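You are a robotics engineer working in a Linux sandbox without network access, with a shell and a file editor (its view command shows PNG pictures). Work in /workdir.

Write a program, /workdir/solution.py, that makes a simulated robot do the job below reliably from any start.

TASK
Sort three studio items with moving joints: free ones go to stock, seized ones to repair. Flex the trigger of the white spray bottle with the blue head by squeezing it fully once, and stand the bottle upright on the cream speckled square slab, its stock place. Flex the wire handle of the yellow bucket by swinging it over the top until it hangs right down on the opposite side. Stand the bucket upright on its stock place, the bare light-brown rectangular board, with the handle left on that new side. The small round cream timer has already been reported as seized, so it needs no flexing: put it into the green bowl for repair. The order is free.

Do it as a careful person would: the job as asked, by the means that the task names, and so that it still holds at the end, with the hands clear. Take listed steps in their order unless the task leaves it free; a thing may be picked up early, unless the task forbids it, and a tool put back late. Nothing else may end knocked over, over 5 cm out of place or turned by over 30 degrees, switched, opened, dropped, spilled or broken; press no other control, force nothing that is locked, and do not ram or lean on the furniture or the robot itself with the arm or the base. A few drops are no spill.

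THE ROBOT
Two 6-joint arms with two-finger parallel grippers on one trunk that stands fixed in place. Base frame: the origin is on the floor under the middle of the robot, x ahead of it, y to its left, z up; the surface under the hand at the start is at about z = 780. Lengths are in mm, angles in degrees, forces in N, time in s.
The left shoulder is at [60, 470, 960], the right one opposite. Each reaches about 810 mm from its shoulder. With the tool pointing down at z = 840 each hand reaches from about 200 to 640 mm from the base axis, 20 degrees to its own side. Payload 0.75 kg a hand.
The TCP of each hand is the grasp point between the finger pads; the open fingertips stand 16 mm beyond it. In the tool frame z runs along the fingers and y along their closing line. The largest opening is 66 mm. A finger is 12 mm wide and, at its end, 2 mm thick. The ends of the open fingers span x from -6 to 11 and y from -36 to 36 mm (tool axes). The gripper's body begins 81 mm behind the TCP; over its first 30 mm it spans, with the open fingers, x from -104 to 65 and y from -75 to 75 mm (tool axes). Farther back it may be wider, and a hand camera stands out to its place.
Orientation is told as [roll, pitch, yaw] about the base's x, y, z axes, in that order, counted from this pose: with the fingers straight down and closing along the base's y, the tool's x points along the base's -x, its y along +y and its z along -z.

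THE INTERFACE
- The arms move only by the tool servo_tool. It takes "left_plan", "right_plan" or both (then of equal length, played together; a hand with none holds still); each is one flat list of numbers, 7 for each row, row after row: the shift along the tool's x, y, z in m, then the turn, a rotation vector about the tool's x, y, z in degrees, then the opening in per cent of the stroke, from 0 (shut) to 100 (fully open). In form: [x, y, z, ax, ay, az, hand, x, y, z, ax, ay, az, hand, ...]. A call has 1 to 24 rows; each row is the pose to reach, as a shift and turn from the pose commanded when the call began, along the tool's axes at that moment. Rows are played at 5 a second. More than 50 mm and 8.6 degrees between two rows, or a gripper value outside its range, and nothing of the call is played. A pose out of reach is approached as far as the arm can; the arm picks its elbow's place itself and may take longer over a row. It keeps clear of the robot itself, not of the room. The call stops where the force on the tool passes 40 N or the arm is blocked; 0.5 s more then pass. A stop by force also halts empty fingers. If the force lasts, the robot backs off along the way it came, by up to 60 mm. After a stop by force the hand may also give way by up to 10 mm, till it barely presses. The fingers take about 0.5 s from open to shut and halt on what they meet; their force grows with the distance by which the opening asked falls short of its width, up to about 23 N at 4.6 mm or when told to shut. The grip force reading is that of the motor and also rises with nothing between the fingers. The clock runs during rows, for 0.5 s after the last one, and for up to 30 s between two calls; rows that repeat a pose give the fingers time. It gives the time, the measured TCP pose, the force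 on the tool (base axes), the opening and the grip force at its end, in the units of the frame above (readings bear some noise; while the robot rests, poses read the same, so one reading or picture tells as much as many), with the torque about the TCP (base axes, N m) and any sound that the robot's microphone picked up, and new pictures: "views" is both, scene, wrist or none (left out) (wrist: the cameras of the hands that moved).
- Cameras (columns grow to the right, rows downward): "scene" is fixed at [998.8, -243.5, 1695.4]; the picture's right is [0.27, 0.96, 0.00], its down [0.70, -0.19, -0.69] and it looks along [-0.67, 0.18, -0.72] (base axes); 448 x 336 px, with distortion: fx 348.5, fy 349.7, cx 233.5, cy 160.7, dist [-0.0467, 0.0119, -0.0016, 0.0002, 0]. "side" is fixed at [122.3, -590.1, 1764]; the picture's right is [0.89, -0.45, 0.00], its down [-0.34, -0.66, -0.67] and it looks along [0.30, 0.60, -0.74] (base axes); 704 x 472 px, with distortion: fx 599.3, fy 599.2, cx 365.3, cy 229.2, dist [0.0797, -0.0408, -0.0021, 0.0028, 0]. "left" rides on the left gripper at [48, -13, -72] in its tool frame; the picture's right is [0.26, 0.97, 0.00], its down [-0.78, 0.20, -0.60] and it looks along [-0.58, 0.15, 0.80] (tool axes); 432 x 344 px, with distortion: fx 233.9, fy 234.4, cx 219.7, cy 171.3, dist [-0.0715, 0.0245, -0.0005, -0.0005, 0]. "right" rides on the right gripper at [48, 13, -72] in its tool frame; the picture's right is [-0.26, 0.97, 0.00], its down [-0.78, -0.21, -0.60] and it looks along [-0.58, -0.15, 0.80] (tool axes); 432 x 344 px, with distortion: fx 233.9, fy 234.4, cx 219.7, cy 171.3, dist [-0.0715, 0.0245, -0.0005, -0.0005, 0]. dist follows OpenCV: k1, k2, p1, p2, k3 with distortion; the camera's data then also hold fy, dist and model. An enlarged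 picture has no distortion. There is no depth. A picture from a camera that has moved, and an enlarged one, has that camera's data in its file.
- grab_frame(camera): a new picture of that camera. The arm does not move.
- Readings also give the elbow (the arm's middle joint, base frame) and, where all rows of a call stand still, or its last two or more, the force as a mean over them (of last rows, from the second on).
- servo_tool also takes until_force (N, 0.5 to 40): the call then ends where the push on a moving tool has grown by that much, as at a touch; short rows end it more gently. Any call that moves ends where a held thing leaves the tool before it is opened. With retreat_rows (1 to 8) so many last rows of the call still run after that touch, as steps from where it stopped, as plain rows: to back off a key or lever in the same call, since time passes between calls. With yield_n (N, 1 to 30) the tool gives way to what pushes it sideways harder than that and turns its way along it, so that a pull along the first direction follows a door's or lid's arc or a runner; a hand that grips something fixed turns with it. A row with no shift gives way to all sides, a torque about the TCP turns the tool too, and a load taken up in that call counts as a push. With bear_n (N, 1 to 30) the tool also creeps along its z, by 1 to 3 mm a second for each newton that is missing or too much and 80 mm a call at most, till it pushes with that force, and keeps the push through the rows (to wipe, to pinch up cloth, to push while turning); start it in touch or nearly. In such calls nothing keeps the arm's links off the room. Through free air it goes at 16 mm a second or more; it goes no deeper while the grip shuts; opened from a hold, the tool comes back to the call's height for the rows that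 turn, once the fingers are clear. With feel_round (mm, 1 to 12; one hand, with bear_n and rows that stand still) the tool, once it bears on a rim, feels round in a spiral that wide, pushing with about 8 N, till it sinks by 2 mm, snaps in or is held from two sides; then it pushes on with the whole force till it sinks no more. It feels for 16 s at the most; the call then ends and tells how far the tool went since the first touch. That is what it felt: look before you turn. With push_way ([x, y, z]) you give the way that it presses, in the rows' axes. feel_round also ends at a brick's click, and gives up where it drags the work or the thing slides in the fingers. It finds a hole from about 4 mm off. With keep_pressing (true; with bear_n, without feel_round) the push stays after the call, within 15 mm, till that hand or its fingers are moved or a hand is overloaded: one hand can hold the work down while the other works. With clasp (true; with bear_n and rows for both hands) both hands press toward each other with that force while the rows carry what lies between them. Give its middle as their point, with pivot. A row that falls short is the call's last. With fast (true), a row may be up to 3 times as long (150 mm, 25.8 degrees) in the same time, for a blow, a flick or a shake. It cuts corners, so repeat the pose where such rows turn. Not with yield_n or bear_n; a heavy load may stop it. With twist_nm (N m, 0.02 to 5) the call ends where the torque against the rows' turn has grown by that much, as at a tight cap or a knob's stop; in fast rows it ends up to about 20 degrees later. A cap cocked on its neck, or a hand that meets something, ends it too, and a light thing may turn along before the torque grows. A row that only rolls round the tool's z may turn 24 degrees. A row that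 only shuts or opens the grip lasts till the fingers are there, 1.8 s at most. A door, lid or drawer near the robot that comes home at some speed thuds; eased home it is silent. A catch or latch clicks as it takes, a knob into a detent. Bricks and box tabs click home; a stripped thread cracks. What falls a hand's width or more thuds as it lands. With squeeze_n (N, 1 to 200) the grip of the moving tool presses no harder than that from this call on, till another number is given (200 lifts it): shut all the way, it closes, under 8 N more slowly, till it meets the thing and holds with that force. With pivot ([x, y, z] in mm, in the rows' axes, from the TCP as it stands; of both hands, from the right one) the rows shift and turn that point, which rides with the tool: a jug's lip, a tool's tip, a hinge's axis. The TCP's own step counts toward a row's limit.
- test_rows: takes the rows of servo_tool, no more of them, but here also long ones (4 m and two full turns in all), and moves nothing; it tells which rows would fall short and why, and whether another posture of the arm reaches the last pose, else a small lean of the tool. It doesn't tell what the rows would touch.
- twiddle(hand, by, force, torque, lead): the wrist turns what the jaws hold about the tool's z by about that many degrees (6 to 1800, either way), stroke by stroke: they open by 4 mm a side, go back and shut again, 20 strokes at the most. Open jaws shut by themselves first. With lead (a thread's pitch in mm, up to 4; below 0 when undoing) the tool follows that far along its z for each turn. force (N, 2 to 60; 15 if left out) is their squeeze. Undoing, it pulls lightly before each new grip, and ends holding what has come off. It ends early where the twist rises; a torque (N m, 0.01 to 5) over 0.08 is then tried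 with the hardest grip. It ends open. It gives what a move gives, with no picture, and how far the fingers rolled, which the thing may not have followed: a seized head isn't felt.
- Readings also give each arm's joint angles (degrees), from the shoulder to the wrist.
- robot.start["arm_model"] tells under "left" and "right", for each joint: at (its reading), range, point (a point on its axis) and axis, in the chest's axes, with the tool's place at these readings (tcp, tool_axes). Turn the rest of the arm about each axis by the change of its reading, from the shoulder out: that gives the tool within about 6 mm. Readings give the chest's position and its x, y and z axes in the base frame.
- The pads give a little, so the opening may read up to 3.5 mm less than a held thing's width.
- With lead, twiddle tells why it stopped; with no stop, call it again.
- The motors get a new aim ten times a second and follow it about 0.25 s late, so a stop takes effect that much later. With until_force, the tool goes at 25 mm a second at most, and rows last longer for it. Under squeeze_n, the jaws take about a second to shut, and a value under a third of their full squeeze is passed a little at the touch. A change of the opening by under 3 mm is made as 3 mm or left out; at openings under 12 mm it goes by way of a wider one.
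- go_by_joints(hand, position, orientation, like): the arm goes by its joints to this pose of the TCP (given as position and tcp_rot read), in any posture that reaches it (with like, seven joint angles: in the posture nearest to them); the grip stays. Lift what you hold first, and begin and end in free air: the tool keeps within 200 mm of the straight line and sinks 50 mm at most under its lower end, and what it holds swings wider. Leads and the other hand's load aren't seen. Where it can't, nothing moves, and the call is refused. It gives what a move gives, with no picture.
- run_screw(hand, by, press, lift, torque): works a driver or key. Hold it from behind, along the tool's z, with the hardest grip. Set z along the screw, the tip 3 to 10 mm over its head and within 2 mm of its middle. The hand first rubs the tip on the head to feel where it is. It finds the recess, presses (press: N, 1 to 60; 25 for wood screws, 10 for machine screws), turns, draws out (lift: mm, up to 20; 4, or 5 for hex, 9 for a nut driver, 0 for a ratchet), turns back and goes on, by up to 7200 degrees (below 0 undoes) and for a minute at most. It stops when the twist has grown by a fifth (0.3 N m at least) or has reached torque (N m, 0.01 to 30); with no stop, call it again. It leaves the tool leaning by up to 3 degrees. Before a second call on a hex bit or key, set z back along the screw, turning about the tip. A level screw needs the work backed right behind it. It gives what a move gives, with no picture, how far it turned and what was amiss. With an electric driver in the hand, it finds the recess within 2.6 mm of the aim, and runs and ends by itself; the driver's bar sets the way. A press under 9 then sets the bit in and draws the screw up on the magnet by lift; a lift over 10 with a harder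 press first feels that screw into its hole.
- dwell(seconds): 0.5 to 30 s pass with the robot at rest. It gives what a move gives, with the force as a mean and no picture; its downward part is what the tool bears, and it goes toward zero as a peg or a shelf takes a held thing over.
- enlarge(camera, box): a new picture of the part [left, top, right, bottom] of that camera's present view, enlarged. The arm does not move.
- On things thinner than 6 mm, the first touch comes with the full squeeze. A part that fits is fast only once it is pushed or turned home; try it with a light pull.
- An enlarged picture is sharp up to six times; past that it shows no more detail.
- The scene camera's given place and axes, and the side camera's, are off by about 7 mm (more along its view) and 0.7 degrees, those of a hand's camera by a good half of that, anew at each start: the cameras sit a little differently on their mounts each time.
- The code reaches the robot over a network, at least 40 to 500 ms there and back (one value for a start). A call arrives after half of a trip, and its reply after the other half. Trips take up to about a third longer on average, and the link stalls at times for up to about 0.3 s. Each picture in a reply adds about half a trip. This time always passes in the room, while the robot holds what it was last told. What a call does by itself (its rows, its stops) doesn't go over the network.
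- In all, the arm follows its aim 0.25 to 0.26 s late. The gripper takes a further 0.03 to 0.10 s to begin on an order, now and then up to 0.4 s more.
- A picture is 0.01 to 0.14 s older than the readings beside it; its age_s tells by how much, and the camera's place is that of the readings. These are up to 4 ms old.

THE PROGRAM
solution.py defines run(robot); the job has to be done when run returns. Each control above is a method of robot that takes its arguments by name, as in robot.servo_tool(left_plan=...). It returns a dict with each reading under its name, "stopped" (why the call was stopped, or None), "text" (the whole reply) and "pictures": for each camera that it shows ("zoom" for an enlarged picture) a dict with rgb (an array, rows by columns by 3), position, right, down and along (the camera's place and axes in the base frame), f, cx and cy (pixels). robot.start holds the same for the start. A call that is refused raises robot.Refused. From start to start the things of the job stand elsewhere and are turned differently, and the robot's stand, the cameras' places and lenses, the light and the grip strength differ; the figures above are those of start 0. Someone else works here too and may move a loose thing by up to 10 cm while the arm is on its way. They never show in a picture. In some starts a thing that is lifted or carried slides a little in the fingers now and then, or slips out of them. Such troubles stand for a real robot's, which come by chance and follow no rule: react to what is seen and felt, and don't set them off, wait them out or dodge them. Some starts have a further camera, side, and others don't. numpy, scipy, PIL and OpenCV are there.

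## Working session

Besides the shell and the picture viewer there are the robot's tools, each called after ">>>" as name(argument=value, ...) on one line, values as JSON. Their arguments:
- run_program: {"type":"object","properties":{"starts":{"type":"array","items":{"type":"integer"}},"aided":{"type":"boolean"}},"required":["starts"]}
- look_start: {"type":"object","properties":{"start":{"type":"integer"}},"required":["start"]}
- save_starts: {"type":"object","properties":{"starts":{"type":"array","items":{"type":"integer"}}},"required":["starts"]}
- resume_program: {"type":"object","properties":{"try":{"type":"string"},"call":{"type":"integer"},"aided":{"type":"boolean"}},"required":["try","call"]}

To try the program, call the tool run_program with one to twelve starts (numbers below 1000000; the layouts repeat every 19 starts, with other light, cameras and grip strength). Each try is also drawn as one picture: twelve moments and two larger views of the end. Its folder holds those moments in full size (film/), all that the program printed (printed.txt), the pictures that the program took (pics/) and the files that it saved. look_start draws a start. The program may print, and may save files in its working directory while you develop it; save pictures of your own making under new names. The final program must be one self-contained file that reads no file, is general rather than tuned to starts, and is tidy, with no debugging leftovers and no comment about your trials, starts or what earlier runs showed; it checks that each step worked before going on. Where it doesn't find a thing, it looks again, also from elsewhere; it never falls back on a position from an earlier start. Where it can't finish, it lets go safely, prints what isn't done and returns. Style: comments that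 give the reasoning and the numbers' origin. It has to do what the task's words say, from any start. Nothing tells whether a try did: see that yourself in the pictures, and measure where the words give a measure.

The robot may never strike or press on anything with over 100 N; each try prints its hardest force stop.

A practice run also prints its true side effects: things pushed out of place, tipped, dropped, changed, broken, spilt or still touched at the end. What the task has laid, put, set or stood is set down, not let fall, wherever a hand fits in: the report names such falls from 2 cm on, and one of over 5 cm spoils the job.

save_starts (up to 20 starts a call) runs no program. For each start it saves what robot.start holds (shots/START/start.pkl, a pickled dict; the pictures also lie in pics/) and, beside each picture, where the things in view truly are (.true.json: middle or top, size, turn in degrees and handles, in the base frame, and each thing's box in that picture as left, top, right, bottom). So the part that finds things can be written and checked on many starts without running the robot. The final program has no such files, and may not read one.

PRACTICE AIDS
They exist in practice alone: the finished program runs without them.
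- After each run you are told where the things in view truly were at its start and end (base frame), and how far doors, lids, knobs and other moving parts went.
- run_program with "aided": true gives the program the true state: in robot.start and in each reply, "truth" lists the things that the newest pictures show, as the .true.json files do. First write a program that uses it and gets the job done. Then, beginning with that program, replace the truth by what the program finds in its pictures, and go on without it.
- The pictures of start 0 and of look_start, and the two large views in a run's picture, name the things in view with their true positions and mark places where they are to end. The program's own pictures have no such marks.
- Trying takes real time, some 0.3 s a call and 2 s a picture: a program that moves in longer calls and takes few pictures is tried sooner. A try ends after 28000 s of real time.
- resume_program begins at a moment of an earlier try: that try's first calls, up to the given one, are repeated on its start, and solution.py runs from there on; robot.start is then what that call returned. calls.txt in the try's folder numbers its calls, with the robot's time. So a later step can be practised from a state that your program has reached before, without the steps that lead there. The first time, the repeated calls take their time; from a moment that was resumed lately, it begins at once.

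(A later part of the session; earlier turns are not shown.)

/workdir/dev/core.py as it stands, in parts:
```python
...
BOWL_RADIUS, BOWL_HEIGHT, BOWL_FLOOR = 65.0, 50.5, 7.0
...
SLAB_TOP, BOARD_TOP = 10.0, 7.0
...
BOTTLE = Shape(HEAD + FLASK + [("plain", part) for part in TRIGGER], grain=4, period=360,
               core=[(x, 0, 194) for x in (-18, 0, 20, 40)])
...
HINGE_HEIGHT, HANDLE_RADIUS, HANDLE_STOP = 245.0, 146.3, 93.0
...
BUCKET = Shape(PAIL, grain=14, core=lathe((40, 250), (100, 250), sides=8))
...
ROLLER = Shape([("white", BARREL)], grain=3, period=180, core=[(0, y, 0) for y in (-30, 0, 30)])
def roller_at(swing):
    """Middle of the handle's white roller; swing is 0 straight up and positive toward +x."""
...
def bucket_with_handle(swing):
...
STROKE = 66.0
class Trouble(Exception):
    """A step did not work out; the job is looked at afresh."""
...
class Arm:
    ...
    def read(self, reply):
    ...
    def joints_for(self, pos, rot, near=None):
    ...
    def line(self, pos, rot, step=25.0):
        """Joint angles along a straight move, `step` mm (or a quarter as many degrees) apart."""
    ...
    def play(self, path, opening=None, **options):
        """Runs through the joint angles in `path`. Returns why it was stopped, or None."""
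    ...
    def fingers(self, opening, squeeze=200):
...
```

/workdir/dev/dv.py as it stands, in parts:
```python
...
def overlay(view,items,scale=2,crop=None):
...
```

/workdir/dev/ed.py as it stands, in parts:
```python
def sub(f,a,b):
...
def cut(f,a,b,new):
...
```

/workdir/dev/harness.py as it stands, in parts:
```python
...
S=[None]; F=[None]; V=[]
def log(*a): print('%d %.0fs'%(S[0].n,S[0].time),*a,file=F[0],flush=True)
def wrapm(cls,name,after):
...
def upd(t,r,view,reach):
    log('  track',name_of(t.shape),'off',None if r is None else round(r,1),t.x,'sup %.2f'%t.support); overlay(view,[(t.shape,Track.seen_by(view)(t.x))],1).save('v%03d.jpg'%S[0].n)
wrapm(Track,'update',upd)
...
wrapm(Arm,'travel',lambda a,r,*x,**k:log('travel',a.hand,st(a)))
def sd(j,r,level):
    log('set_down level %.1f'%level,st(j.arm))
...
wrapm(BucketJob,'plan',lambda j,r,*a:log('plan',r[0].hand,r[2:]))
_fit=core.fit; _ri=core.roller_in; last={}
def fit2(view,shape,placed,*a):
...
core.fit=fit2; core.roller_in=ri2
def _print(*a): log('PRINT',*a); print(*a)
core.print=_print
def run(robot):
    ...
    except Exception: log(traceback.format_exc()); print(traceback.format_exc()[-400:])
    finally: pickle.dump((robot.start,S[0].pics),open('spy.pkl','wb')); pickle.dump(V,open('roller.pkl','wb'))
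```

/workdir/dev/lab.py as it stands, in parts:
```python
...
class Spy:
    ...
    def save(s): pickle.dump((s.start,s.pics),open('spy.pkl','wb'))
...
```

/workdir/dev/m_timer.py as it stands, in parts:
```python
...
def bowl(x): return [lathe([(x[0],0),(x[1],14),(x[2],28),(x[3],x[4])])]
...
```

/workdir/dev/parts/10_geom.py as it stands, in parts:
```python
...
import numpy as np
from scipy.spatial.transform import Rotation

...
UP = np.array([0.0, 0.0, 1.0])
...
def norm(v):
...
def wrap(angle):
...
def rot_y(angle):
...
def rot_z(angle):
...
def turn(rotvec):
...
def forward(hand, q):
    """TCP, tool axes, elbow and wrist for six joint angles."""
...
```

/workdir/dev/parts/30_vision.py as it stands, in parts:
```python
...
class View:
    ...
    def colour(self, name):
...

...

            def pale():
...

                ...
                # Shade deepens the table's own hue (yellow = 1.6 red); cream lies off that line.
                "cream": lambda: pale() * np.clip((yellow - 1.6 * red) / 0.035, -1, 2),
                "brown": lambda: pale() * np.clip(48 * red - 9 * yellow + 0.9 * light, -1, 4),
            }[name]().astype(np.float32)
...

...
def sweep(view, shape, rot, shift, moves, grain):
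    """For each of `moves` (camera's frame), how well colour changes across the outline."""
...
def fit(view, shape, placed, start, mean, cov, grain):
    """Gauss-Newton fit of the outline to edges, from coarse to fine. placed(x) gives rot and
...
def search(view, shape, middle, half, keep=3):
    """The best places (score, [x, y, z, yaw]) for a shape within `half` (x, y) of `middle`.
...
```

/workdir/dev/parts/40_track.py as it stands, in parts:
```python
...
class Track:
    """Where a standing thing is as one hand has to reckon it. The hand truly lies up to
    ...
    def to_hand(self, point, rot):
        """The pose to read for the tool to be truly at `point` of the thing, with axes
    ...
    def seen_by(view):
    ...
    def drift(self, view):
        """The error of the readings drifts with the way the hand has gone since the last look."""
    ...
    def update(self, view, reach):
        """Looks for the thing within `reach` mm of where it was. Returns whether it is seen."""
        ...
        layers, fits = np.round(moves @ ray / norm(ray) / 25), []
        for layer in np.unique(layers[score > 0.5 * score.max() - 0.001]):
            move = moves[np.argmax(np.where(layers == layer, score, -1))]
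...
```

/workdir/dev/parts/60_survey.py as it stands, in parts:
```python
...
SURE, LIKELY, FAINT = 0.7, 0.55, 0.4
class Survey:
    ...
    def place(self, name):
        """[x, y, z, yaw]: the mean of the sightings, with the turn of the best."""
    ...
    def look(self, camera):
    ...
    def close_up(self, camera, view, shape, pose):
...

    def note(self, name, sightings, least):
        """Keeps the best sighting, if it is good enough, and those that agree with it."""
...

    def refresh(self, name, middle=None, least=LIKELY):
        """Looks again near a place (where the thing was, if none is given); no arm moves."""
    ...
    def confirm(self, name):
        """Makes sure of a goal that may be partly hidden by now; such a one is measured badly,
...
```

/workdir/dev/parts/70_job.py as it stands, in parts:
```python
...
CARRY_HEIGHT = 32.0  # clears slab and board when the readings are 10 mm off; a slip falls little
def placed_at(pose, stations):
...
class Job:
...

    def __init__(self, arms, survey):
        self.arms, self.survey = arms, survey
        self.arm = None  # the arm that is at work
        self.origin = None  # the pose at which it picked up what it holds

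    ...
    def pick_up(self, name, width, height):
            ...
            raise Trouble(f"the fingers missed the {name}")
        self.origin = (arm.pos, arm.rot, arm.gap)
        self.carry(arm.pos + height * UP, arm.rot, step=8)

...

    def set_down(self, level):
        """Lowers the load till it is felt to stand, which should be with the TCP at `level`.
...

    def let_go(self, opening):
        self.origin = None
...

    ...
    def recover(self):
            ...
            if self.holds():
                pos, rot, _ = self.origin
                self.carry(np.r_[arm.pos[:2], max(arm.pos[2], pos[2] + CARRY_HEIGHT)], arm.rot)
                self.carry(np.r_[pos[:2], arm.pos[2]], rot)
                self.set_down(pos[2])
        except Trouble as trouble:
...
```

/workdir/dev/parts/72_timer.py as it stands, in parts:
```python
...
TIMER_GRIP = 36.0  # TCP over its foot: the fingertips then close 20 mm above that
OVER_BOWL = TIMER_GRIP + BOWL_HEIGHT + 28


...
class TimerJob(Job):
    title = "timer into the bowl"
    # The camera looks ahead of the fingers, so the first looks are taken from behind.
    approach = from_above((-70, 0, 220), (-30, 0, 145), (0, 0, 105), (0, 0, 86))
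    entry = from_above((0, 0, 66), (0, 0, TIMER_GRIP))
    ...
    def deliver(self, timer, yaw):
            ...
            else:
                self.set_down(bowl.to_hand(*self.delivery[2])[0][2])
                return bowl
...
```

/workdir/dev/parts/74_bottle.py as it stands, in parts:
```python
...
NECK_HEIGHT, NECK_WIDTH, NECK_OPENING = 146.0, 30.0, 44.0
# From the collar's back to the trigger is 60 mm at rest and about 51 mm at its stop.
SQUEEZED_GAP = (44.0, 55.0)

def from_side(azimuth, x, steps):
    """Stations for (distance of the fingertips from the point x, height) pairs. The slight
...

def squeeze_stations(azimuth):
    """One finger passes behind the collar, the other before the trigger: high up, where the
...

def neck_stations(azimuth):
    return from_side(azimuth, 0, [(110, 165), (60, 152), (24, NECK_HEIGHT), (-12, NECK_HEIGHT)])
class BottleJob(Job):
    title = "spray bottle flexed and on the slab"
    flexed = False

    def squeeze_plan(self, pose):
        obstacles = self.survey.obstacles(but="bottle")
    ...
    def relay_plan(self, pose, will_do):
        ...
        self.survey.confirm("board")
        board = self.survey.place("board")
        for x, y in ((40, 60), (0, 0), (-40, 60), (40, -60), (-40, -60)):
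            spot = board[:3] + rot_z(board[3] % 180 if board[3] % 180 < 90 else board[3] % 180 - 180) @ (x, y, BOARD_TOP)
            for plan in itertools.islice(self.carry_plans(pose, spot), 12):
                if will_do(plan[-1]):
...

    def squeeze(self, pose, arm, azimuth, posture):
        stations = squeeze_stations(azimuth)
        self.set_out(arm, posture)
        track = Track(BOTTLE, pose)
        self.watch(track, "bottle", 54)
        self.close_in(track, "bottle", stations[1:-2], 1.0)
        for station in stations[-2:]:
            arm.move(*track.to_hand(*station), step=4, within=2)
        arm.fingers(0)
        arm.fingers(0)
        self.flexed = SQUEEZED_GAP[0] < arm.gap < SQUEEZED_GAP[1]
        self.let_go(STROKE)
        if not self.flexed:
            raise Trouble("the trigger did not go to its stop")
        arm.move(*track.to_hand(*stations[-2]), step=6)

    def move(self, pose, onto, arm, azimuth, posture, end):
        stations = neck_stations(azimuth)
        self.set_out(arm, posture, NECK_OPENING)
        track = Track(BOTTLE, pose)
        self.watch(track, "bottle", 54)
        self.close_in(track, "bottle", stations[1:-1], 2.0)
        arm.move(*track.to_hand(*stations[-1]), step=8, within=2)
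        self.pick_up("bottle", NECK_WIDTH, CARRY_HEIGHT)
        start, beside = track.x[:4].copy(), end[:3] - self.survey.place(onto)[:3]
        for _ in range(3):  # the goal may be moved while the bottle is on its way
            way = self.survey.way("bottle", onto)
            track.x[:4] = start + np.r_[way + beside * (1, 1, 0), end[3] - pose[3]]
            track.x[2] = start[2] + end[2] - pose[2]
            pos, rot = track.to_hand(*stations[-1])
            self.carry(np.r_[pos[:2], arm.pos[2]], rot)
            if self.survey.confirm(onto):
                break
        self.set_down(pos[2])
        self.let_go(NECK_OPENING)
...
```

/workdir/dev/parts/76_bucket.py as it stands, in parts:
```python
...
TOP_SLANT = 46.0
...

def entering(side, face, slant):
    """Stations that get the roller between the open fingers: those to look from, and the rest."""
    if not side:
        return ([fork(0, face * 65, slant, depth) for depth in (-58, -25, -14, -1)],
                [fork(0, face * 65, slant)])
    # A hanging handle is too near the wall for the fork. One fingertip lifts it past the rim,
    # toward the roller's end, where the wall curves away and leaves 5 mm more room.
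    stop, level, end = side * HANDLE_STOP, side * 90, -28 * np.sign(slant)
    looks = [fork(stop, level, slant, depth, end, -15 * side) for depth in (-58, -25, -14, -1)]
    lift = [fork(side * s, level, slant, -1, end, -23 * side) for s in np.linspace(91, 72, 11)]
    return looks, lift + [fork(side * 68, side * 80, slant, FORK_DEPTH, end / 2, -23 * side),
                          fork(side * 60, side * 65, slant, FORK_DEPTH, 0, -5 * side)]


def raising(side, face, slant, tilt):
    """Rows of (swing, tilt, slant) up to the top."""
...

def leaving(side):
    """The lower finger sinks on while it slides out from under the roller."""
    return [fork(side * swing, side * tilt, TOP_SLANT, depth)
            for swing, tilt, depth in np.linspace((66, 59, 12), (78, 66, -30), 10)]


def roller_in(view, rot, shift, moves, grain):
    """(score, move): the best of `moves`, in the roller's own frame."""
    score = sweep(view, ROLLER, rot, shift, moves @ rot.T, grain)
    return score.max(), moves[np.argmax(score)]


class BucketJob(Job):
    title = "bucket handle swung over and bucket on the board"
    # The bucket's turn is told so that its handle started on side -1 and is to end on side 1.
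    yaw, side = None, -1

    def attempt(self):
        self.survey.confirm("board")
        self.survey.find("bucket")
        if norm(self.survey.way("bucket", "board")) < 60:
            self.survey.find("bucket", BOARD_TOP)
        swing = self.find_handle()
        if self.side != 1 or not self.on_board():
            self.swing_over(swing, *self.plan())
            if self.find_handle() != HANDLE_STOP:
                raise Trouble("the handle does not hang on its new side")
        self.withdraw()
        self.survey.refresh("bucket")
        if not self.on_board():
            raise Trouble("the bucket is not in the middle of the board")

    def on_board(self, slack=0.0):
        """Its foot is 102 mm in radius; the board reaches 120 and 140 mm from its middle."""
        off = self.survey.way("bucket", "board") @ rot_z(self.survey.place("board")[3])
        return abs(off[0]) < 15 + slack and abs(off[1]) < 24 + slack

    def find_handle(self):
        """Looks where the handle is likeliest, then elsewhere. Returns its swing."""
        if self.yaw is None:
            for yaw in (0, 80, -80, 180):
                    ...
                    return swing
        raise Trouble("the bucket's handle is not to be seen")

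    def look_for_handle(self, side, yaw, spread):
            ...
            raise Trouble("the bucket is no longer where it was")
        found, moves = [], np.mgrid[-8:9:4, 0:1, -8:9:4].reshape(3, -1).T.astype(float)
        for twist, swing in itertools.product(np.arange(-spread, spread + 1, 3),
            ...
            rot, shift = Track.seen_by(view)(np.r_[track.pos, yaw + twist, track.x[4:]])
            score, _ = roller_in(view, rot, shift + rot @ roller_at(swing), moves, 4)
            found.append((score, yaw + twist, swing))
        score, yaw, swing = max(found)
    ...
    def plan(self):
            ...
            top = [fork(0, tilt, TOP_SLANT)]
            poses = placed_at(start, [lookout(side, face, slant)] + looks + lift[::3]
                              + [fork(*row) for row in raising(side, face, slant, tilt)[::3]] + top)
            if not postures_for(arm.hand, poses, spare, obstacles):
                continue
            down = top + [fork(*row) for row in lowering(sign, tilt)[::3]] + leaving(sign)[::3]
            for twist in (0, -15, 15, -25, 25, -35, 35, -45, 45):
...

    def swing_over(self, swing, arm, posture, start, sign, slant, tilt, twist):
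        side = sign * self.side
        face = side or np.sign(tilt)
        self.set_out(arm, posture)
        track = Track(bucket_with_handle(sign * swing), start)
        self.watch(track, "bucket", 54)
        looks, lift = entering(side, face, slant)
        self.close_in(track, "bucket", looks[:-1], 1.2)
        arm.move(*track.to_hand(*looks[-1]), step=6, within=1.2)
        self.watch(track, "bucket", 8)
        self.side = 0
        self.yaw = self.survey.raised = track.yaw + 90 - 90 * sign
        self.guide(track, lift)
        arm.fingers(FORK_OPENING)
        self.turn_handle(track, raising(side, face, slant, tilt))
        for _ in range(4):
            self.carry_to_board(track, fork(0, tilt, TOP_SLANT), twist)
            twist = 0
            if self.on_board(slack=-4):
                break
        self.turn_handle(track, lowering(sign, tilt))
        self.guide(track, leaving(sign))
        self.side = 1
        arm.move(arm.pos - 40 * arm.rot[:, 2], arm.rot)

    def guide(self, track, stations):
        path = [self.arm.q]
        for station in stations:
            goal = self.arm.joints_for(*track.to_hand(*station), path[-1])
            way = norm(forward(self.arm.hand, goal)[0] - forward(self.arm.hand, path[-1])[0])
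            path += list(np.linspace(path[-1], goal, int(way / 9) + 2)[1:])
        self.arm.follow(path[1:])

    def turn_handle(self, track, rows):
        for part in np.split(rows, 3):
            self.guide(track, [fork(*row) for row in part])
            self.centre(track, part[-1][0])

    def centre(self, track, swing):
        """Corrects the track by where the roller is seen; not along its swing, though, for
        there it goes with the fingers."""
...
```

View /workdir/dev/m.png

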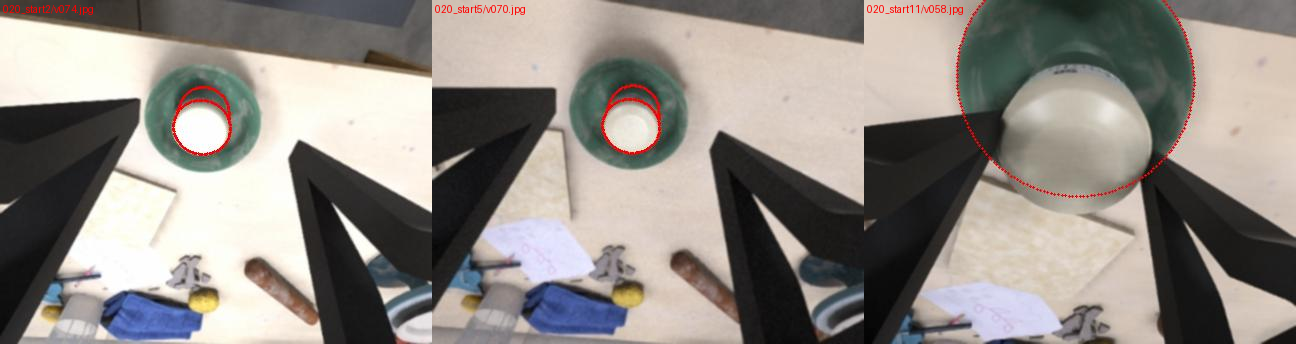

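```bash
cd /workdir/dev; cat > /tmp/e5.py <<'E'
import sys; sys.path.insert(0,'/workdir/dev')
from ed import *
sub('30_vision.py','''                "cream": lambda: pale() * np.clip((yellow - 1.6 * red) / 0.035, -1, 2),
''','''                # In bright light it is the first to be overexposed, and has no hue then.
                "cream": lambda: np.where(self.rgb[..., 1] > 251, 1,
                                          pale() * np.clip((yellow - 1.6 * red) / 0.035, -1, 2)),
''')
sub('40_track.py','layers[score > 0.5 * score.max() - 0.001]','layers[score >= min(score.max(), 0.5 * score.max())]')
sub('10_geom.py','from scipy.spatial','from scipy.linalg import block_diag\nfrom scipy.spatial')

# shared job steps
cut('70_job.py','    def set_down(','    def let_go(','''    def set_down(self, level, slid=0.0):
        """Lowers the load till it is felt to stand, which should be with the TCP at `level`, or
        up to `slid` higher if it has slid in the fingers. The arm gives about 3 mm for each
        newton, so the command must go well below that."""
        arm = self.arm
        # The first centimetre goes unfelt: the joints' friction changes sides there.
        arm.follow(arm.line(arm.pos - max(8, arm.pos[2] - level - 20 - slid) * UP, arm.rot, 6))
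        arm.play(arm.line(np.r_[arm.pos[:2], level - 40], arm.rot, 3), until_force=6)
        if arm.pos[2] > level + 12:  # friction, or a touch? Only a touch stops it twice.
            arm.play(arm.line(np.r_[arm.pos[:2], level - 25], arm.rot, 3), until_force=6)
        if arm.pos[2] > level + 15 + slid:
            raise Trouble("the load came to rest too high")

''')
sub('70_job.py','''        self.origin = (arm.pos, arm.rot, arm.gap)
''','''        self.origin = (arm.pos, arm.rot, arm.gap, height)
''')
sub('70_job.py','''                pos, rot, _ = self.origin
                self.carry(np.r_[arm.pos[:2], max(arm.pos[2], pos[2] + CARRY_HEIGHT)], arm.rot)
                self.carry(np.r_[pos[:2], arm.pos[2]], rot)
                self.set_down(pos[2])''','''                pos, rot, _, height = self.origin
                self.carry(np.r_[arm.pos[:2], max(arm.pos[2], pos[2] + height)], arm.rot)
                self.carry(np.r_[pos[:2], arm.pos[2]], rot)
                self.set_down(pos[2], self.slide)''')
sub('70_job.py','''    def __init__(self, arms, survey):
        self.arms, self.survey = arms, survey
''','''    slide = 0.0  # how far the thing can slide down in the fingers and still be held

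    def __init__(self, arms, survey):
        self.arms, self.survey = arms, survey
''')
sub('72_timer.py','''OVER_BOWL = TIMER_GRIP + BOWL_HEIGHT + 28
''','''OVER_BOWL = TIMER_GRIP + BOWL_HEIGHT + 36  # clears the rim even if it slides to the fingertips
''')
sub('72_timer.py','''    title = "timer into the bowl"
''','''    title = "timer into the bowl"
    slide = 22.0
''')
sub('72_timer.py','self.set_down(bowl.to_hand(*self.delivery[2])[0][2])','self.set_down(bowl.to_hand(*self.delivery[2])[0][2], self.slide)')

# bottle
cut('74_bottle.py','# From the collar','def from_side','''# From the collar's back to the trigger is 64 mm at rest and about 52 mm at its stop.
SQUEEZED_GAP = (46.0, 55.0)


''')
cut('74_bottle.py','def squeeze_stations','def neck_stations','''def squeeze_stations(azimuth, height=163.5):
    """One finger passes behind the collar, the other before the trigger: high up, where the
    two are nearest. Then they sink, to press the trigger with a longer lever; under 161 mm
    its slanting end would wedge the bottle between the open fingers."""
    return (from_side(azimuth, 14.3, [(110, 178), (60, 174), (30, 172), (16, 171), (7, 171)])
            + from_side(azimuth, 15.3, [(-5, 169)]) + from_side(azimuth, 16.2, [(-10, height)]))


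''')
sub('74_bottle.py','''    flexed = False

''','''    flexed, squeezes = False, 0

''')
cut('74_bottle.py','    def squeeze(self','    def move(self','''    def squeeze(self, pose, arm, azimuth, posture):
        stations = squeeze_stations(azimuth, 163.5 - 2.5 * min(self.squeezes, 2))
        self.set_out(arm, posture)
        track = Track(BOTTLE, pose)
        self.watch(track, "bottle", 54)
        self.close_in(track, "bottle", stations[1:-2], 1.0)
        for station in stations[-2:]:
            arm.move(*track.to_hand(*station), step=4, within=1.5)
        # The trigger's spring yields 0.3 mm for each newton; at the stop, more force gains nothing.
        self.squeezes += 1
        arm.fingers(0, squeeze=15)
        arm.fingers(0, squeeze=15)
        eased = arm.gap
        arm.fingers(0)
        self.flexed = SQUEEZED_GAP[0] < arm.gap < SQUEEZED_GAP[1] and eased - arm.gap < 1.3
        self.let_go(STROKE)
        self.back_out(track, azimuth)
        if not self.flexed:
            raise Trouble("the trigger did not go to its stop")

    def back_out(self, track, azimuth):
        """The fingers rise to where they are free, and leave only if the bottle stays behind."""
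        arm = self.arm
        for height in (169, 171, 173):
            inside, outside = from_side(azimuth, 15.0, [(-10, height), (10, height)])
            self.close_in(track, "bottle", [inside], 1.5)
            stood = track.x
            arm.move(*track.to_hand(*outside), step=5, within=2)
            if track.update(arm.look(), 18) and norm(track.pos - stood[:3]) < 7:
                return
            track.x = stood
        raise Trouble("the bottle clings to the fingers")

''')
sub('74_bottle.py','''        board = self.survey.place("board")
        for x, y in ((40, 60), (0, 0), (-40, 60), (40, -60), (-40, -60)):
            spot = board[:3] + rot_z(board[3] % 180 if board[3] % 180 < 90 else board[3] % 180 - 180) @ (x, y, BOARD_TOP)
''','''        board = self.survey.place("board")
        for x, y in ((40, 60), (0, 0), (-40, 60), (40, -60), (-40, -60)):
            spot = board[:3] + rot_z(wrap(2 * board[3]) / 2) @ (x, y, BOARD_TOP)
''')

# bucket
cut('76_bucket.py','def entering(','def raising(','''def entering(side, face, slant):
    """Rows (the arguments of fork) that get the roller between the open fingers: those from
    which the bucket is watched, and the rest."""
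    if not side:
        return [(0, face * 65, slant, depth) for depth in (-58, -25, -14, -1)], [(0, face * 65, slant)]
    # A hanging handle is too near the wall for the fork. One fingertip lifts it past the rim,
    # toward the roller's end, where the wall curves away and leaves 5 mm more room.
    stop, level, end = side * HANDLE_STOP, side * 90, -28 * np.sign(slant)
    looks = [(stop, level, slant, depth, end, -15 * side) for depth in (-58, -25, -14, -1)]
    lift = [(side * swing, level, slant, -1, end, -23 * side) for swing in np.linspace(91, 72, 10)]
    return looks, lift + [(side * 68, side * 80, slant, FORK_DEPTH, end / 2, -23 * side),
                          (side * 60, side * 65, slant, FORK_DEPTH, 0, -5 * side)]


''')
cut('76_bucket.py','def leaving(','class BucketJob','''def leaving(side):
    """The lower finger sinks on while it slides out from under the roller."""
    return np.linspace((side * 66, side * 59, TOP_SLANT, 12), (side * 78, side * 66, TOP_SLANT, -30), 10)


def forks(*runs):
    return [fork(*row) for rows in runs for row in rows]


class HandleTrack(Track):
    """The bucket while its handle moves with the fingers. The wrist turns by 100 degrees and
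    more meanwhile, and the readings' error changes by more than the fork is deep."""

    def follow(self, view, swing, along=4):
        """Refines the track by the roller, which tells nothing along its swing, and the rim."""
        self.drift(view)
        seen = self.seen_by(view)

        def placed(x):
            rot, shift = seen(x[:7])
            return rot @ rot_y(x[7]), shift + rot @ roller_at(x[7])

        mean, found = np.r_[self.x, swing], []
        rot, shift = placed(mean)
        moves = np.mgrid[-12:12.1:1.2, 0:1, -12:12.1:1.2].reshape(3, -1).T
        for y in range(-along, along + 1, 4):
            if (shift + rot @ (0, y, 0))[2] > 60:  # any nearer, and its end would be at the lens
                score = sweep(view, ROLLER, rot, shift + rot @ (0, y, 0), moves @ rot.T, 1.3)
                score -= 0.005 * abs(moves[:, 2]) + 0.002 * abs(y)
                found.append((score.max(), *moves[np.argmax(score)] + (0, y, 0)))
        score, ahead, y, out = max(found, default=(0, 0, 0, 0))
        start = mean + np.r_[rot_z(self.yaw) @ rot_y(swing) @ (0, y, out), 0, 0, 0, 0,
                             np.degrees(ahead / HANDLE_RADIUS)]
        x, cov, self.support = fit(view, ROLLER, placed, start, mean, block_diag(self.cov, 30**2), 1.5)
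        if score + self.support > 0.85:
            self.x, self.cov = x[:7], cov[:7, :7]
        x, cov, support = fit(view, BUCKET, seen, self.x, self.x, self.cov, 6)
        if support > 0.25:
            self.x, self.cov = x, cov


''')
sub('76_bucket.py','''            score, _ = roller_in(view, rot, shift + rot @ roller_at(swing), moves, 4)
            found.append((score, yaw + twist, swing))''','''            score = sweep(view, ROLLER, rot, shift + rot @ roller_at(swing), moves @ rot.T, 3)
            found.append((score.max(), yaw + twist, swing))''')
sub('76_bucket.py','np.mgrid[-8:9:4, 0:1, -8:9:4]','np.mgrid[-9:10:3, 0:1, -9:10:3]')
sub('76_bucket.py','''            poses = placed_at(start, [lookout(side, face, slant)] + looks + lift[::3]
                              + [fork(*row) for row in raising(side, face, slant, tilt)[::3]] + top)''','''            poses = placed_at(start, [lookout(side, face, slant)]
                              + forks(looks, lift[::3], raising(side, face, slant, tilt)[::3]) + top)''')
sub('76_bucket.py','down = top + [fork(*row) for row in lowering(sign, tilt)[::3]] + leaving(sign)[::3]','down = top + forks(lowering(sign, tilt)[::3], leaving(sign)[::3])')
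cut('76_bucket.py','    def swing_over(',None,'''    def swing_over(self, swing, arm, posture, start, sign, slant, tilt, twist):
        side = sign * self.side
        face = side or np.sign(tilt)
        self.set_out(arm, posture)
        track = HandleTrack(bucket_with_handle(sign * swing), start)
        self.watch(track, "bucket", 54)
        looks, lift = entering(side, face, slant)
        self.close_in(track, "bucket", forks(looks[:-1]), 1.2)
        arm.move(*track.to_hand(*fork(*looks[-1])), step=6, within=1.2)
        self.watch(track, "bucket", 8)
        self.side = 0
        self.yaw = self.survey.raised = track.yaw + 90 - 90 * sign
        self.turn_handle(track, lift[:-2], 5)
        self.turn_handle(track, lift[-2:], 1)
        arm.fingers(FORK_OPENING)
        self.turn_handle(track, raising(side, face, slant, tilt), 2)
        for _ in range(4):
            self.carry_to_board(track, fork(0, tilt, TOP_SLANT), twist)
            twist = 0
            if self.on_board(slack=-4):
                break
        self.turn_handle(track, lowering(sign, tilt), 2)
        self.guide(track, leaving(sign))
        self.side = 1
        arm.move(arm.pos - 40 * arm.rot[:, 2], arm.rot)

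    def guide(self, track, rows):
        path = [self.arm.q]
        for station in forks(rows):
            goal = self.arm.joints_for(*track.to_hand(*station), path[-1])
            way = norm(forward(self.arm.hand, goal)[0] - forward(self.arm.hand, path[-1])[0])
            path += list(np.linspace(path[-1], goal, int(way / 9) + 2)[1:])
        self.arm.follow(path[1:])

    def turn_handle(self, track, rows, every):
        for first in range(0, len(rows), every):
            part = rows[first:first + every]
            self.guide(track, part)
            track.follow(self.arm.look(), part[-1][0])

    def carry_to_board(self, track, top, twist):
        arm, survey = self.arm, self.survey
        survey.confirm("board")
        way = survey.way("bucket", "board")
        rise = BOARD_TOP if norm(way) > 100 else 0.0
        for _ in range(2):
            arm.move(*track.to_hand(*top), step=6, within=2)
            track.follow(arm.look(), 0)
        arm.move(*track.to_hand(*top), step=6, within=2)
        self.pick_up("handle", ROLLER_WIDTH, CARRY_HEIGHT - BOARD_TOP + rise)
        track.x[:4] += np.r_[way + rise * UP, twist]
        pos, rot = track.to_hand(*top)
        self.carry(np.r_[pos[:2], arm.pos[2]], rot, step=11)
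        self.yaw = survey.raised = self.yaw + twist
        self.hang_plumb(track, top)
        self.set_down(track.to_hand(*top)[0][2])
        self.let_go(FORK_OPENING)
        track.cov = track.cov + np.diag([12, 12, 3, 2, 0, 0, 0]) ** 2
        track.follow(arm.look(), 0, along=32)
        if not survey.refresh("bucket", survey.place("board") + (0, 0, BOARD_TOP, 0)):
            raise Trouble("the bucket is not seen near the board")

    def hang_plumb(self, track, top):
        """The pads hold the roller at whatever lean the hand has taken on, and 5 degrees put
        the foot 35 mm aside. So the hand is set right by what the fixed cameras see."""
        arm = self.arm
        for _ in range(3):
            arm.robot.dwell(seconds=1.5)  # the bucket stops swinging
            self.survey.confirm("board")
            seen = self.survey.hanging(BUCKET, "board", CARRY_HEIGHT)
            if seen is None:
                return
            off, lean = seen
            hinge = rot_z(track.yaw)[:, 1]
            lean -= (lean @ hinge) * hinge  # about the hinge it hangs freely
            off += np.cross(np.radians(lean), roller_at(0))
            if norm(off) < 6 and norm(lean) < 1.5:
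                return
            track.x[:3] -= off
            track.x[4:] += lean
            pos, rot = track.to_hand(*top)
            self.carry(np.r_[pos[:2], arm.pos[2]], rot, step=6)


''')
sub('60_survey.py','''    def note(self''','''    def hanging(self, shape, goal, height):
        """The level offset of a hanging thing's foot from a goal, and its lean (a rotation
        vector), or None if no fixed camera shows it well."""
        found = []
        for camera in set(self.fixed) & set(self.seen[goal]):
            pose = self.seen[goal][camera] + (0, 0, height, 0)
            zoom = self.close_up(camera, self.look(camera), shape, pose)
            x = np.r_[search(zoom, shape, pose, (60, 60))[0][1][:3], 0, 0]

            def placed(x):
                return zoom.rot.T @ turn([*x[3:], 0]), zoom.rot.T @ (x[:3] - zoom.pos)

            for _ in range(2):
                x, _, support = fit(zoom, shape, placed, x, np.r_[pose[:3], 0, 0],
                                    np.diag([40, 40, 2, 4, 4]) ** 2, shape.grain)
            if support > LIKELY:
                found.append((np.r_[x[:2] - pose[:2], 0], np.r_[x[3:], 0]))
        return np.mean(found, axis=0) if found else None

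    def note(self''')
sub('76_bucket.py','''        raise Trouble("the bucket's handle is not to be seen")''','''        if self.side == -1:
            self.yaw = None
        raise Trouble("the bucket's handle is not to be seen")''')

h=open('/workdir/dev/harness.py').read()
h=h.replace("'off',None if r is None else round(r,1),t.x","r,t.x")
i=h.index("_fit=core.fit"); j=h.index("def _print")
h=h[:i]+'''_fit=core.fit; _sw=core.sweep; last={}
def fit2(view,shape,placed,start,mean,*a):
    r=_fit(view,shape,placed,start,mean,*a); last[shape]=(placed(r[0]),r[0],r[2],np.array(mean))
    return r
def sw2(view,shape,*a):
    r=_sw(view,shape,*a)
    if shape is ROLLER: last['m']=max(last.get('m',0),r.max())
    return r
core.fit=fit2; core.sweep=sw2
def fol(t,r,view,swing,**k):
    R,B=last[ROLLER],last[BUCKET]; d=(rot_z(t.yaw)@rot_y(swing)).T@(R[1]-R[3])[:3]
    log('  follow %.0f: roller %.2f+%.2f d %s sw %.1f rim %.2f d %s -> %s'%(swing,last.pop('m',0),R[2],d[1:],R[1][7],B[2],(B[1]-B[3])[:3],t.x))
    overlay(view,[(ROLLER,R[0]),(BUCKET,B[0])],1).save('v%03d.jpg'%S[0].n)
wrapm(HandleTrack,'follow',fol)
wrapm(Survey,'hanging',lambda s,r,*a:log('hanging',None if r is None else r.ravel()))
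'''+h[j:]
h=h.replace("; pickle.dump(V,open('roller.pkl','wb'))","")
open('/workdir/dev/harness.py','w').write(h)
E
python3 /tmp/e5.py; sh build.sh; python3 -c "import harness"; cat > ../solution.py <<'E'
import sys; sys.path.insert(0,'/workdir/dev')
from harness import run
E
```

```text
(no output)
```

>>> run_program(starts=[5,7,11], aided=true)

```text
start 5: the program ran to its end; ended at 47 s after 61 calls; force stops 0; side effects: timer is still touched; picture: runs/024_start5/film.png
truly, at the start (base frame, mm): kitchen timer middle [313.0, 160.0, 797.0], turned 102.0 degrees; scrap bowl middle [373.0, 400.0, 806.0], turned 15.0 degrees; reclaim bucket handle middle [347.0, -290.0, 1018.0], turned to 93.0 degrees (shut 93.0, open -93.0); trigger of the water sprayer middle [570.0, 42.0, 939.0], turned to -0.0 degrees (shut 0.0, open 22.0); water sprayer middle [570.0, 13.0, 882.0], turned -90.0 degrees; kiln shelf middle [510.0, 220.0, 785.0], turned -90.0 degrees; reclaim bucket middle [480.0, -290.0, 912.0], turned -90.0 degrees; spare board middle [400.0, -30.0, 783.0], turned -90.0 degrees
truly, at the end (base frame, mm): kitchen timer middle [376.0, 405.0, 805.0], turned 142.0 degrees; scrap bowl middle [374.0, 401.0, 806.0], turned 15.0 degrees; reclaim bucket handle middle [347.0, -290.0, 1018.0], turned to 93.0 degrees (shut 93.0, open -93.0); trigger of the water sprayer middle [570.0, 42.0, 939.0], turned to -0.0 degrees (shut 0.0, open 22.0); water sprayer middle [570.0, 13.0, 882.0], turned -90.0 degrees; kiln shelf middle [510.0, 220.0, 785.0], turned -90.0 degrees; reclaim bucket middle [480.0, -290.0, 912.0], turned -90.0 degrees; spare board middle [400.0, -30.0, 783.0], turned -90.0 degrees; dial middle [376.0, 405.0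, 835.0], turned to 0.0 degrees (shut 0.0, open 355.0); clay scrap middle [679.0, 375.0, 783.0], turned -90.0 degrees; clay scrap middle [708.0, 395.0, 792.0], turned -87.0 degrees; clay scrap middle [720.0, 397.0, 783.0], turned -90.0 degrees; clay scrap middle [748.0, 401.0, 790.0], turned -90.0 degrees; clay scrap middle [748.0, 397.0, 783.0], turned -90.0 degrees; clay scrap middle [749.0, 428.0, 783.0], turned -90.0 degrees; paper pattern middle [720.0, 240.0, 781.0], its own corners [[591.0, 277.0, 780.0], [668.0, 119.0, 780.0], [839.0, 202.0, 786.0], [777.0, 330.0, 787.0]], 100% lying open
truly, parts that move: reclaim bucket handle turns from 93 (shut) to -93 (open) degrees: 93 at the start, 93 to 93 on the way, 93 at the end; trigger of the water sprayer turns from 0 (shut) to 22 (open) degrees: -0 at the start, -0 to -0 on the way, -0 at the end; dial turns from 0 (shut) to 355 (open) degrees: 0 at the start, 0 to 0 on the way, 0 at the end
])
  File "/workdir/dev/core.py", line 1071, in deliver
    self.set_down(bowl.to_hand(*self.delivery[2])[0][2], self.slide)
    ~~~~~~~~~~~~~^^^^^^^^^^^^^^^^^^^^^^^^^^^^^^^^^^^^^^^^^^^^^^^^^^^
  File "/workdir/dev/harness.py", line 32, in g
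    r=f(self,*a,**k); after(self,r,*a,**k); return r
                      ~~~~~^^^^^^^^^^^^^^^
TypeError: sd() takes 3 positional arguments but 4 were given

start 7: the program ran to its end; ended at 52 s after 55 calls; force stops 0; side effects: timer is still touched; picture: runs/024_start7/film.png
truly, at the start (base frame, mm): kitchen timer middle [390.0, 110.0, 797.0], turned -169.0 degrees; scrap bowl middle [387.0, 283.0, 806.0], turned 55.0 degrees; reclaim bucket handle middle [397.0, -340.0, 1018.0], turned to 93.0 degrees (shut 93.0, open -93.0); trigger of the water sprayer middle [624.0, -41.0, 939.0], turned to -0.0 degrees (shut 0.0, open 22.0); water sprayer middle [624.0, -70.0, 882.0], turned -90.0 degrees; kiln shelf middle [605.0, 189.0, 785.0], turned 8.0 degrees; reclaim bucket middle [530.0, -340.0, 912.0], turned -90.0 degrees; spare board middle [450.0, -80.0, 783.0], turned -90.0 degrees
truly, at the end (base frame, mm): kitchen timer middle [390.0, 286.0, 804.0], turned -146.0 degrees; scrap bowl middle [387.0, 283.0, 806.0], turned 55.0 degrees; reclaim bucket handle middle [397.0, -340.0, 1018.0], turned to 93.0 degrees (shut 93.0, open -93.0); trigger of the water sprayer middle [624.0, -41.0, 939.0], turned to -0.0 degrees (shut 0.0, open 22.0); water sprayer middle [624.0, -70.0, 882.0], turned -90.0 degrees; kiln shelf middle [605.0, 189.0, 785.0], turned 8.0 degrees; reclaim bucket middle [530.0, -340.0, 912.0], turned -90.0 degrees; spare board middle [450.0, -80.0, 783.0], turned -90.0 degrees; dial middle [390.0, 285.0, 835.0], turned to 0.0 degrees (shut 0.0, open 355.0); clay scrap middle [729.0, 325.0, 783.0], turned -90.0 degrees; left table drawer middle [575.0, 540.0, 674.0], slid to 0.0 (shut 0.0, open 330.0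); clay scrap middle [758.0, 345.0, 792.0], turned -87.0 degrees; paper pattern middle [770.0, 190.0, 781.0], its own corners [[641.0, 227.0, 780.0], [718.0, 69.0, 780.0], [889.0, 152.0, 786.0], [827.0, 280.0, 787.0]], 100% lying open; clay scrap middle [797.0, 308.0, 783.0], turned -90.0 degrees; clay scrap middle [798.0, 351.0, 790.0], turned -90.0 degrees; clay scrap middle [798.0, 347.0, 783.0], turned -90.0 degrees
truly, parts that move: reclaim bucket handle turns from 93 (shut) to -93 (open) degrees: 93 at the start, 93 to 93 on the way, 93 at the end; trigger of the water sprayer turns from 0 (shut) to 22 (open) degrees: -0 at the start, -0 to -0 on the way, -0 at the end; dial turns from 0 (shut) to 355 (open) degrees: 0 at the start, 0 to 0 on the way, 0 at the end; left table drawer slides from 0 (shut) to 330 (open) mm: 0 at the start, 0 to 0 on the way, 0 at the end
])
  File "/workdir/dev/core.py", line 1071, in deliver
    self.set_down(bowl.to_hand(*self.delivery[2])[0][2], self.slide)
    ~~~~~~~~~~~~~^^^^^^^^^^^^^^^^^^^^^^^^^^^^^^^^^^^^^^^^^^^^^^^^^^^
  File "/workdir/dev/harness.py", line 32, in g
    r=f(self,*a,**k); after(self,r,*a,**k); return r
                      ~~~~~^^^^^^^^^^^^^^^
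TypeError: sd() takes 3 positional arguments but 4 were given

start 11: the program ran to its end; ended at 66 s after 62 calls; force stops 0; side effects: timer is still touched; picture: runs/024_start11/film.png
truly, at the start (base frame, mm): kitchen timer middle [267.0, 285.0, 797.0], turned -44.0 degrees; scrap bowl middle [271.0, 427.0, 806.0], turned 3.0 degrees; reclaim bucket handle middle [297.0, -190.0, 1018.0], turned to 93.0 degrees (shut 93.0, open -93.0); trigger of the water sprayer middle [520.0, 142.0, 939.0], turned to -0.0 degrees (shut 0.0, open 22.0); water sprayer middle [520.0, 113.0, 882.0], turned -90.0 degrees; kiln shelf middle [479.0, 397.0, 785.0], turned 160.0 degrees; reclaim bucket middle [430.0, -190.0, 912.0], turned -90.0 degrees; spare board middle [350.0, 70.0, 783.0], turned -90.0 degrees; dial middle [267.0, 285.0, 828.0], turned to 0.0 degrees (shut 0.0, open 355.0); pat of clay middle [553.0, -446.0, 800.0], turned -2.0 degrees
truly, at the end (base frame, mm): kitchen timer middle [271.0, 431.0, 804.0], turned -15.0 degrees; scrap bowl middle [270.0, 427.0, 806.0], turned 3.0 degrees; reclaim bucket handle middle [297.0, -190.0, 1018.0], turned to 93.0 degrees (shut 93.0, open -93.0); trigger of the water sprayer middle [520.0, 142.0, 939.0], turned to -0.0 degrees (shut 0.0, open 22.0); water sprayer middle [520.0, 113.0, 882.0], turned -90.0 degrees; kiln shelf middle [479.0, 397.0, 785.0], turned 160.0 degrees; reclaim bucket middle [430.0, -190.0, 912.0], turned -90.0 degrees; spare board middle [350.0, 70.0, 783.0], turned -90.0 degrees; dial middle [271.0, 432.0, 835.0], turned to 0.0 degrees (shut 0.0, open 355.0); clay scrap middle [629.0, 475.0, 783.0], turned -90.0 degrees; clay scrap middle [658.0, 495.0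, 792.0], turned -87.0 degrees; paper pattern middle [670.0, 340.0, 781.0], its own corners [[541.0, 377.0, 780.0], [618.0, 219.0, 780.0], [789.0, 302.0, 786.0], [727.0, 430.0, 787.0]], 100% lying open; clay scrap middle [670.0, 497.0, 783.0], turned -90.0 degrees; clay scrap middle [697.0, 458.0, 783.0], turned -90.0 degrees; clay scrap middle [698.0, 501.0, 790.0], turned -90.0 degrees; pat of clay middle [553.0, -446.0, 800.0], turned -2.0 degrees
truly, parts that move: reclaim bucket handle turns from 93 (shut) to -93 (open) degrees: 93 at the start, 93 to 93 on the way, 93 at the end; trigger of the water sprayer turns from 0 (shut) to 22 (open) degrees: -0 at the start, -0 to -0 on the way, -0 at the end; dial turns from 0 (shut) to 355 (open) degrees: 0 at the start, 0 to 0 on the way, 0 at the end
])
  File "/workdir/dev/core.py", line 1071, in deliver
    self.set_down(bowl.to_hand(*self.delivery[2])[0][2], self.slide)
    ~~~~~~~~~~~~~^^^^^^^^^^^^^^^^^^^^^^^^^^^^^^^^^^^^^^^^^^^^^^^^^^^
  File "/workdir/dev/harness.py", line 32, in g
    r=f(self,*a,**k); after(self,r,*a,**k); return r
                      ~~~~~^^^^^^^^^^^^^^^
TypeError: sd() takes 3 positional arguments but 4 were given
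```

```bash
cd /workdir/dev; python3 - <<'E'
h=open('harness.py').read()
h=h.replace("r=f(self,*a,**k); after(self,r,*a,**k); return r","""r=f(self,*a,**k)
        try: after(self,r,*a,**k)
        except Exception as e: log('LOGERR',name,repr(e))
        return r""")
h=h.replace("def sd(j,r,level):","def sd(j,r,level,*a):")
open('harness.py','w').write(h)
E
```

```text
(no output)
```

>>> run_program(starts=[5,7,11], aided=true)

```text
start 5: the program ran to its end; ended at 314 s after 323 calls; force stops 0; side effects: none; picture: runs/025_start5/film.png
truly, at the start (base frame, mm): kitchen timer middle [313.0, 160.0, 797.0], turned 102.0 degrees; scrap bowl middle [373.0, 400.0, 806.0], turned 15.0 degrees; reclaim bucket handle middle [347.0, -290.0, 1018.0], turned to 93.0 degrees (shut 93.0, open -93.0); trigger of the water sprayer middle [570.0, 42.0, 939.0], turned to -0.0 degrees (shut 0.0, open 22.0); water sprayer middle [570.0, 13.0, 882.0], turned -90.0 degrees; kiln shelf middle [510.0, 220.0, 785.0], turned -90.0 degrees; reclaim bucket middle [480.0, -290.0, 912.0], turned -90.0 degrees; spare board middle [400.0, -30.0, 783.0], turned -90.0 degrees
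truly, at the end (base frame, mm): kitchen timer middle [375.0, 404.0, 804.0], turned 142.0 degrees; scrap bowl middle [373.0, 400.0, 806.0], turned 15.0 degrees; reclaim bucket handle middle [527.0, -70.0, 1025.0], turned to -93.0 degrees (shut 93.0, open -93.0); trigger of the water sprayer middle [498.0, 267.0, 949.0], turned to -0.0 degrees (shut 0.0, open 22.0); water sprayer middle [503.0, 238.0, 892.0], turned -81.0 degrees; kiln shelf middle [510.0, 220.0, 785.0], turned -90.0 degrees; reclaim bucket middle [403.0, -23.0, 919.0], turned -111.0 degrees; spare board middle [400.0, -30.0, 783.0], turned -90.0 degrees; dial middle [375.0, 404.0, 835.0], turned to 0.0 degrees (shut 0.0, open 355.0)
truly, parts that move: reclaim bucket handle turns from 93 (shut) to -93 (open) degrees: 93 at the start, -93 to 93 on the way, -93 at the end; trigger of the water sprayer turns from 0 (shut) to 22 (open) degrees: -0 at the start, -0 to 22 on the way, -0 at the end; dial turns from 0 (shut) to 355 (open) degrees: 0 at the start, 0 to 0 on the way, 0 at the end
done: timer into the bowl
done: spray bottle flexed and on the slab
bucket handle swung over and bucket on the board: the right hand can't reach [ 510.  -63. 1128.]; looking again
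done: bucket handle swung over and bucket on the board

start 7: the program ran to its end; ended at 398 s after 330 calls; force stops 0; side effects: none; picture: runs/025_start7/film.png
truly, at the start (base frame, mm): kitchen timer middle [390.0, 110.0, 797.0], turned -169.0 degrees; scrap bowl middle [387.0, 283.0, 806.0], turned 55.0 degrees; reclaim bucket handle middle [397.0, -340.0, 1018.0], turned to 93.0 degrees (shut 93.0, open -93.0); trigger of the water sprayer middle [624.0, -41.0, 939.0], turned to -0.0 degrees (shut 0.0, open 22.0); water sprayer middle [624.0, -70.0, 882.0], turned -90.0 degrees; kiln shelf middle [605.0, 189.0, 785.0], turned 8.0 degrees; reclaim bucket middle [530.0, -340.0, 912.0], turned -90.0 degrees; spare board middle [450.0, -80.0, 783.0], turned -90.0 degrees
truly, at the end (base frame, mm): kitchen timer middle [388.0, 286.0, 804.0], turned -152.0 degrees; scrap bowl middle [387.0, 283.0, 806.0], turned 55.0 degrees; reclaim bucket handle middle [561.0, -155.0, 1025.0], turned to -93.0 degrees (shut 93.0, open -93.0); trigger of the water sprayer middle [596.0, 235.0, 949.0], turned to -0.0 degrees (shut 0.0, open 22.0); water sprayer middle [598.0, 206.0, 892.0], turned -86.0 degrees; kiln shelf middle [605.0, 189.0, 785.0], turned 8.0 degrees; reclaim bucket middle [448.0, -84.0, 919.0], turned -122.0 degrees; spare board middle [450.0, -80.0, 783.0], turned -90.0 degrees; dial middle [388.0, 286.0, 835.0], turned to 0.0 degrees (shut 0.0, open 355.0)
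truly, parts that move: reclaim bucket handle turns from 93 (shut) to -93 (open) degrees: 93 at the start, -93 to 93 on the way, -93 at the end; trigger of the water sprayer turns from 0 (shut) to 22 (open) degrees: -0 at the start, -0 to 22 on the way, -0 at the end; dial turns from 0 (shut) to 355 (open) degrees: 0 at the start, 0 to 0 on the way, 0 at the end; left table drawer slides from 0 (shut) to 330 (open) mm: 0 at the start, 0 to 0 on the way, 0 at the end
done: timer into the bowl
done: spray bottle flexed and on the slab
done: bucket handle swung over and bucket on the board

start 11: the program ran to its end; ended at 401 s after 298 calls; force stops 0; side effects: none; picture: runs/025_start11/film.png
truly, at the start (base frame, mm): kitchen timer middle [267.0, 285.0, 797.0], turned -44.0 degrees; scrap bowl middle [271.0, 427.0, 806.0], turned 3.0 degrees; reclaim bucket handle middle [297.0, -190.0, 1018.0], turned to 93.0 degrees (shut 93.0, open -93.0); trigger of the water sprayer middle [520.0, 142.0, 939.0], turned to -0.0 degrees (shut 0.0, open 22.0); water sprayer middle [520.0, 113.0, 882.0], turned -90.0 degrees; kiln shelf middle [479.0, 397.0, 785.0], turned 160.0 degrees; reclaim bucket middle [430.0, -190.0, 912.0], turned -90.0 degrees; spare board middle [350.0, 70.0, 783.0], turned -90.0 degrees; dial middle [267.0, 285.0, 828.0], turned to 0.0 degrees (shut 0.0, open 355.0); pat of clay middle [553.0, -446.0, 800.0], turned -2.0 degrees
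truly, at the end (base frame, mm): kitchen timer middle [272.0, 429.0, 804.0], turned -23.0 degrees; scrap bowl middle [271.0, 427.0, 806.0], turned 3.0 degrees; reclaim bucket handle middle [453.0, -7.0, 1025.0], turned to -93.0 degrees (shut 93.0, open -93.0); trigger of the water sprayer middle [462.0, 432.0, 949.0], turned to -0.0 degrees (shut 0.0, open 22.0); water sprayer middle [472.0, 404.0, 892.0], turned -70.0 degrees; kiln shelf middle [479.0, 397.0, 785.0], turned 160.0 degrees; reclaim bucket middle [343.0, 66.0, 919.0], turned -123.0 degrees; spare board middle [350.0, 70.0, 783.0], turned -90.0 degrees; dial middle [272.0, 429.0, 835.0], turned to 0.0 degrees (shut 0.0, open 355.0); pat of clay middle [553.0, -446.0, 800.0], turned -2.0 degrees
truly, parts that move: reclaim bucket handle turns from 93 (shut) to -93 (open) degrees: 93 at the start, -93 to 93 on the way, -93 at the end; trigger of the water sprayer turns from 0 (shut) to 22 (open) degrees: -0 at the start, -0 to 22 on the way, -0 at the end; dial turns from 0 (shut) to 355 (open) degrees: 0 at the start, 0 to 0 on the way, 0 at the end
timer into the bowl: the left arm was stopped: stopped in row 13 (left hand): the held thing left the tool; the commanded pose is now the measured one; looking again
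done: timer into the bowl
done: spray bottle flexed and on the slab
done: bucket handle swung over and bucket on the board
```

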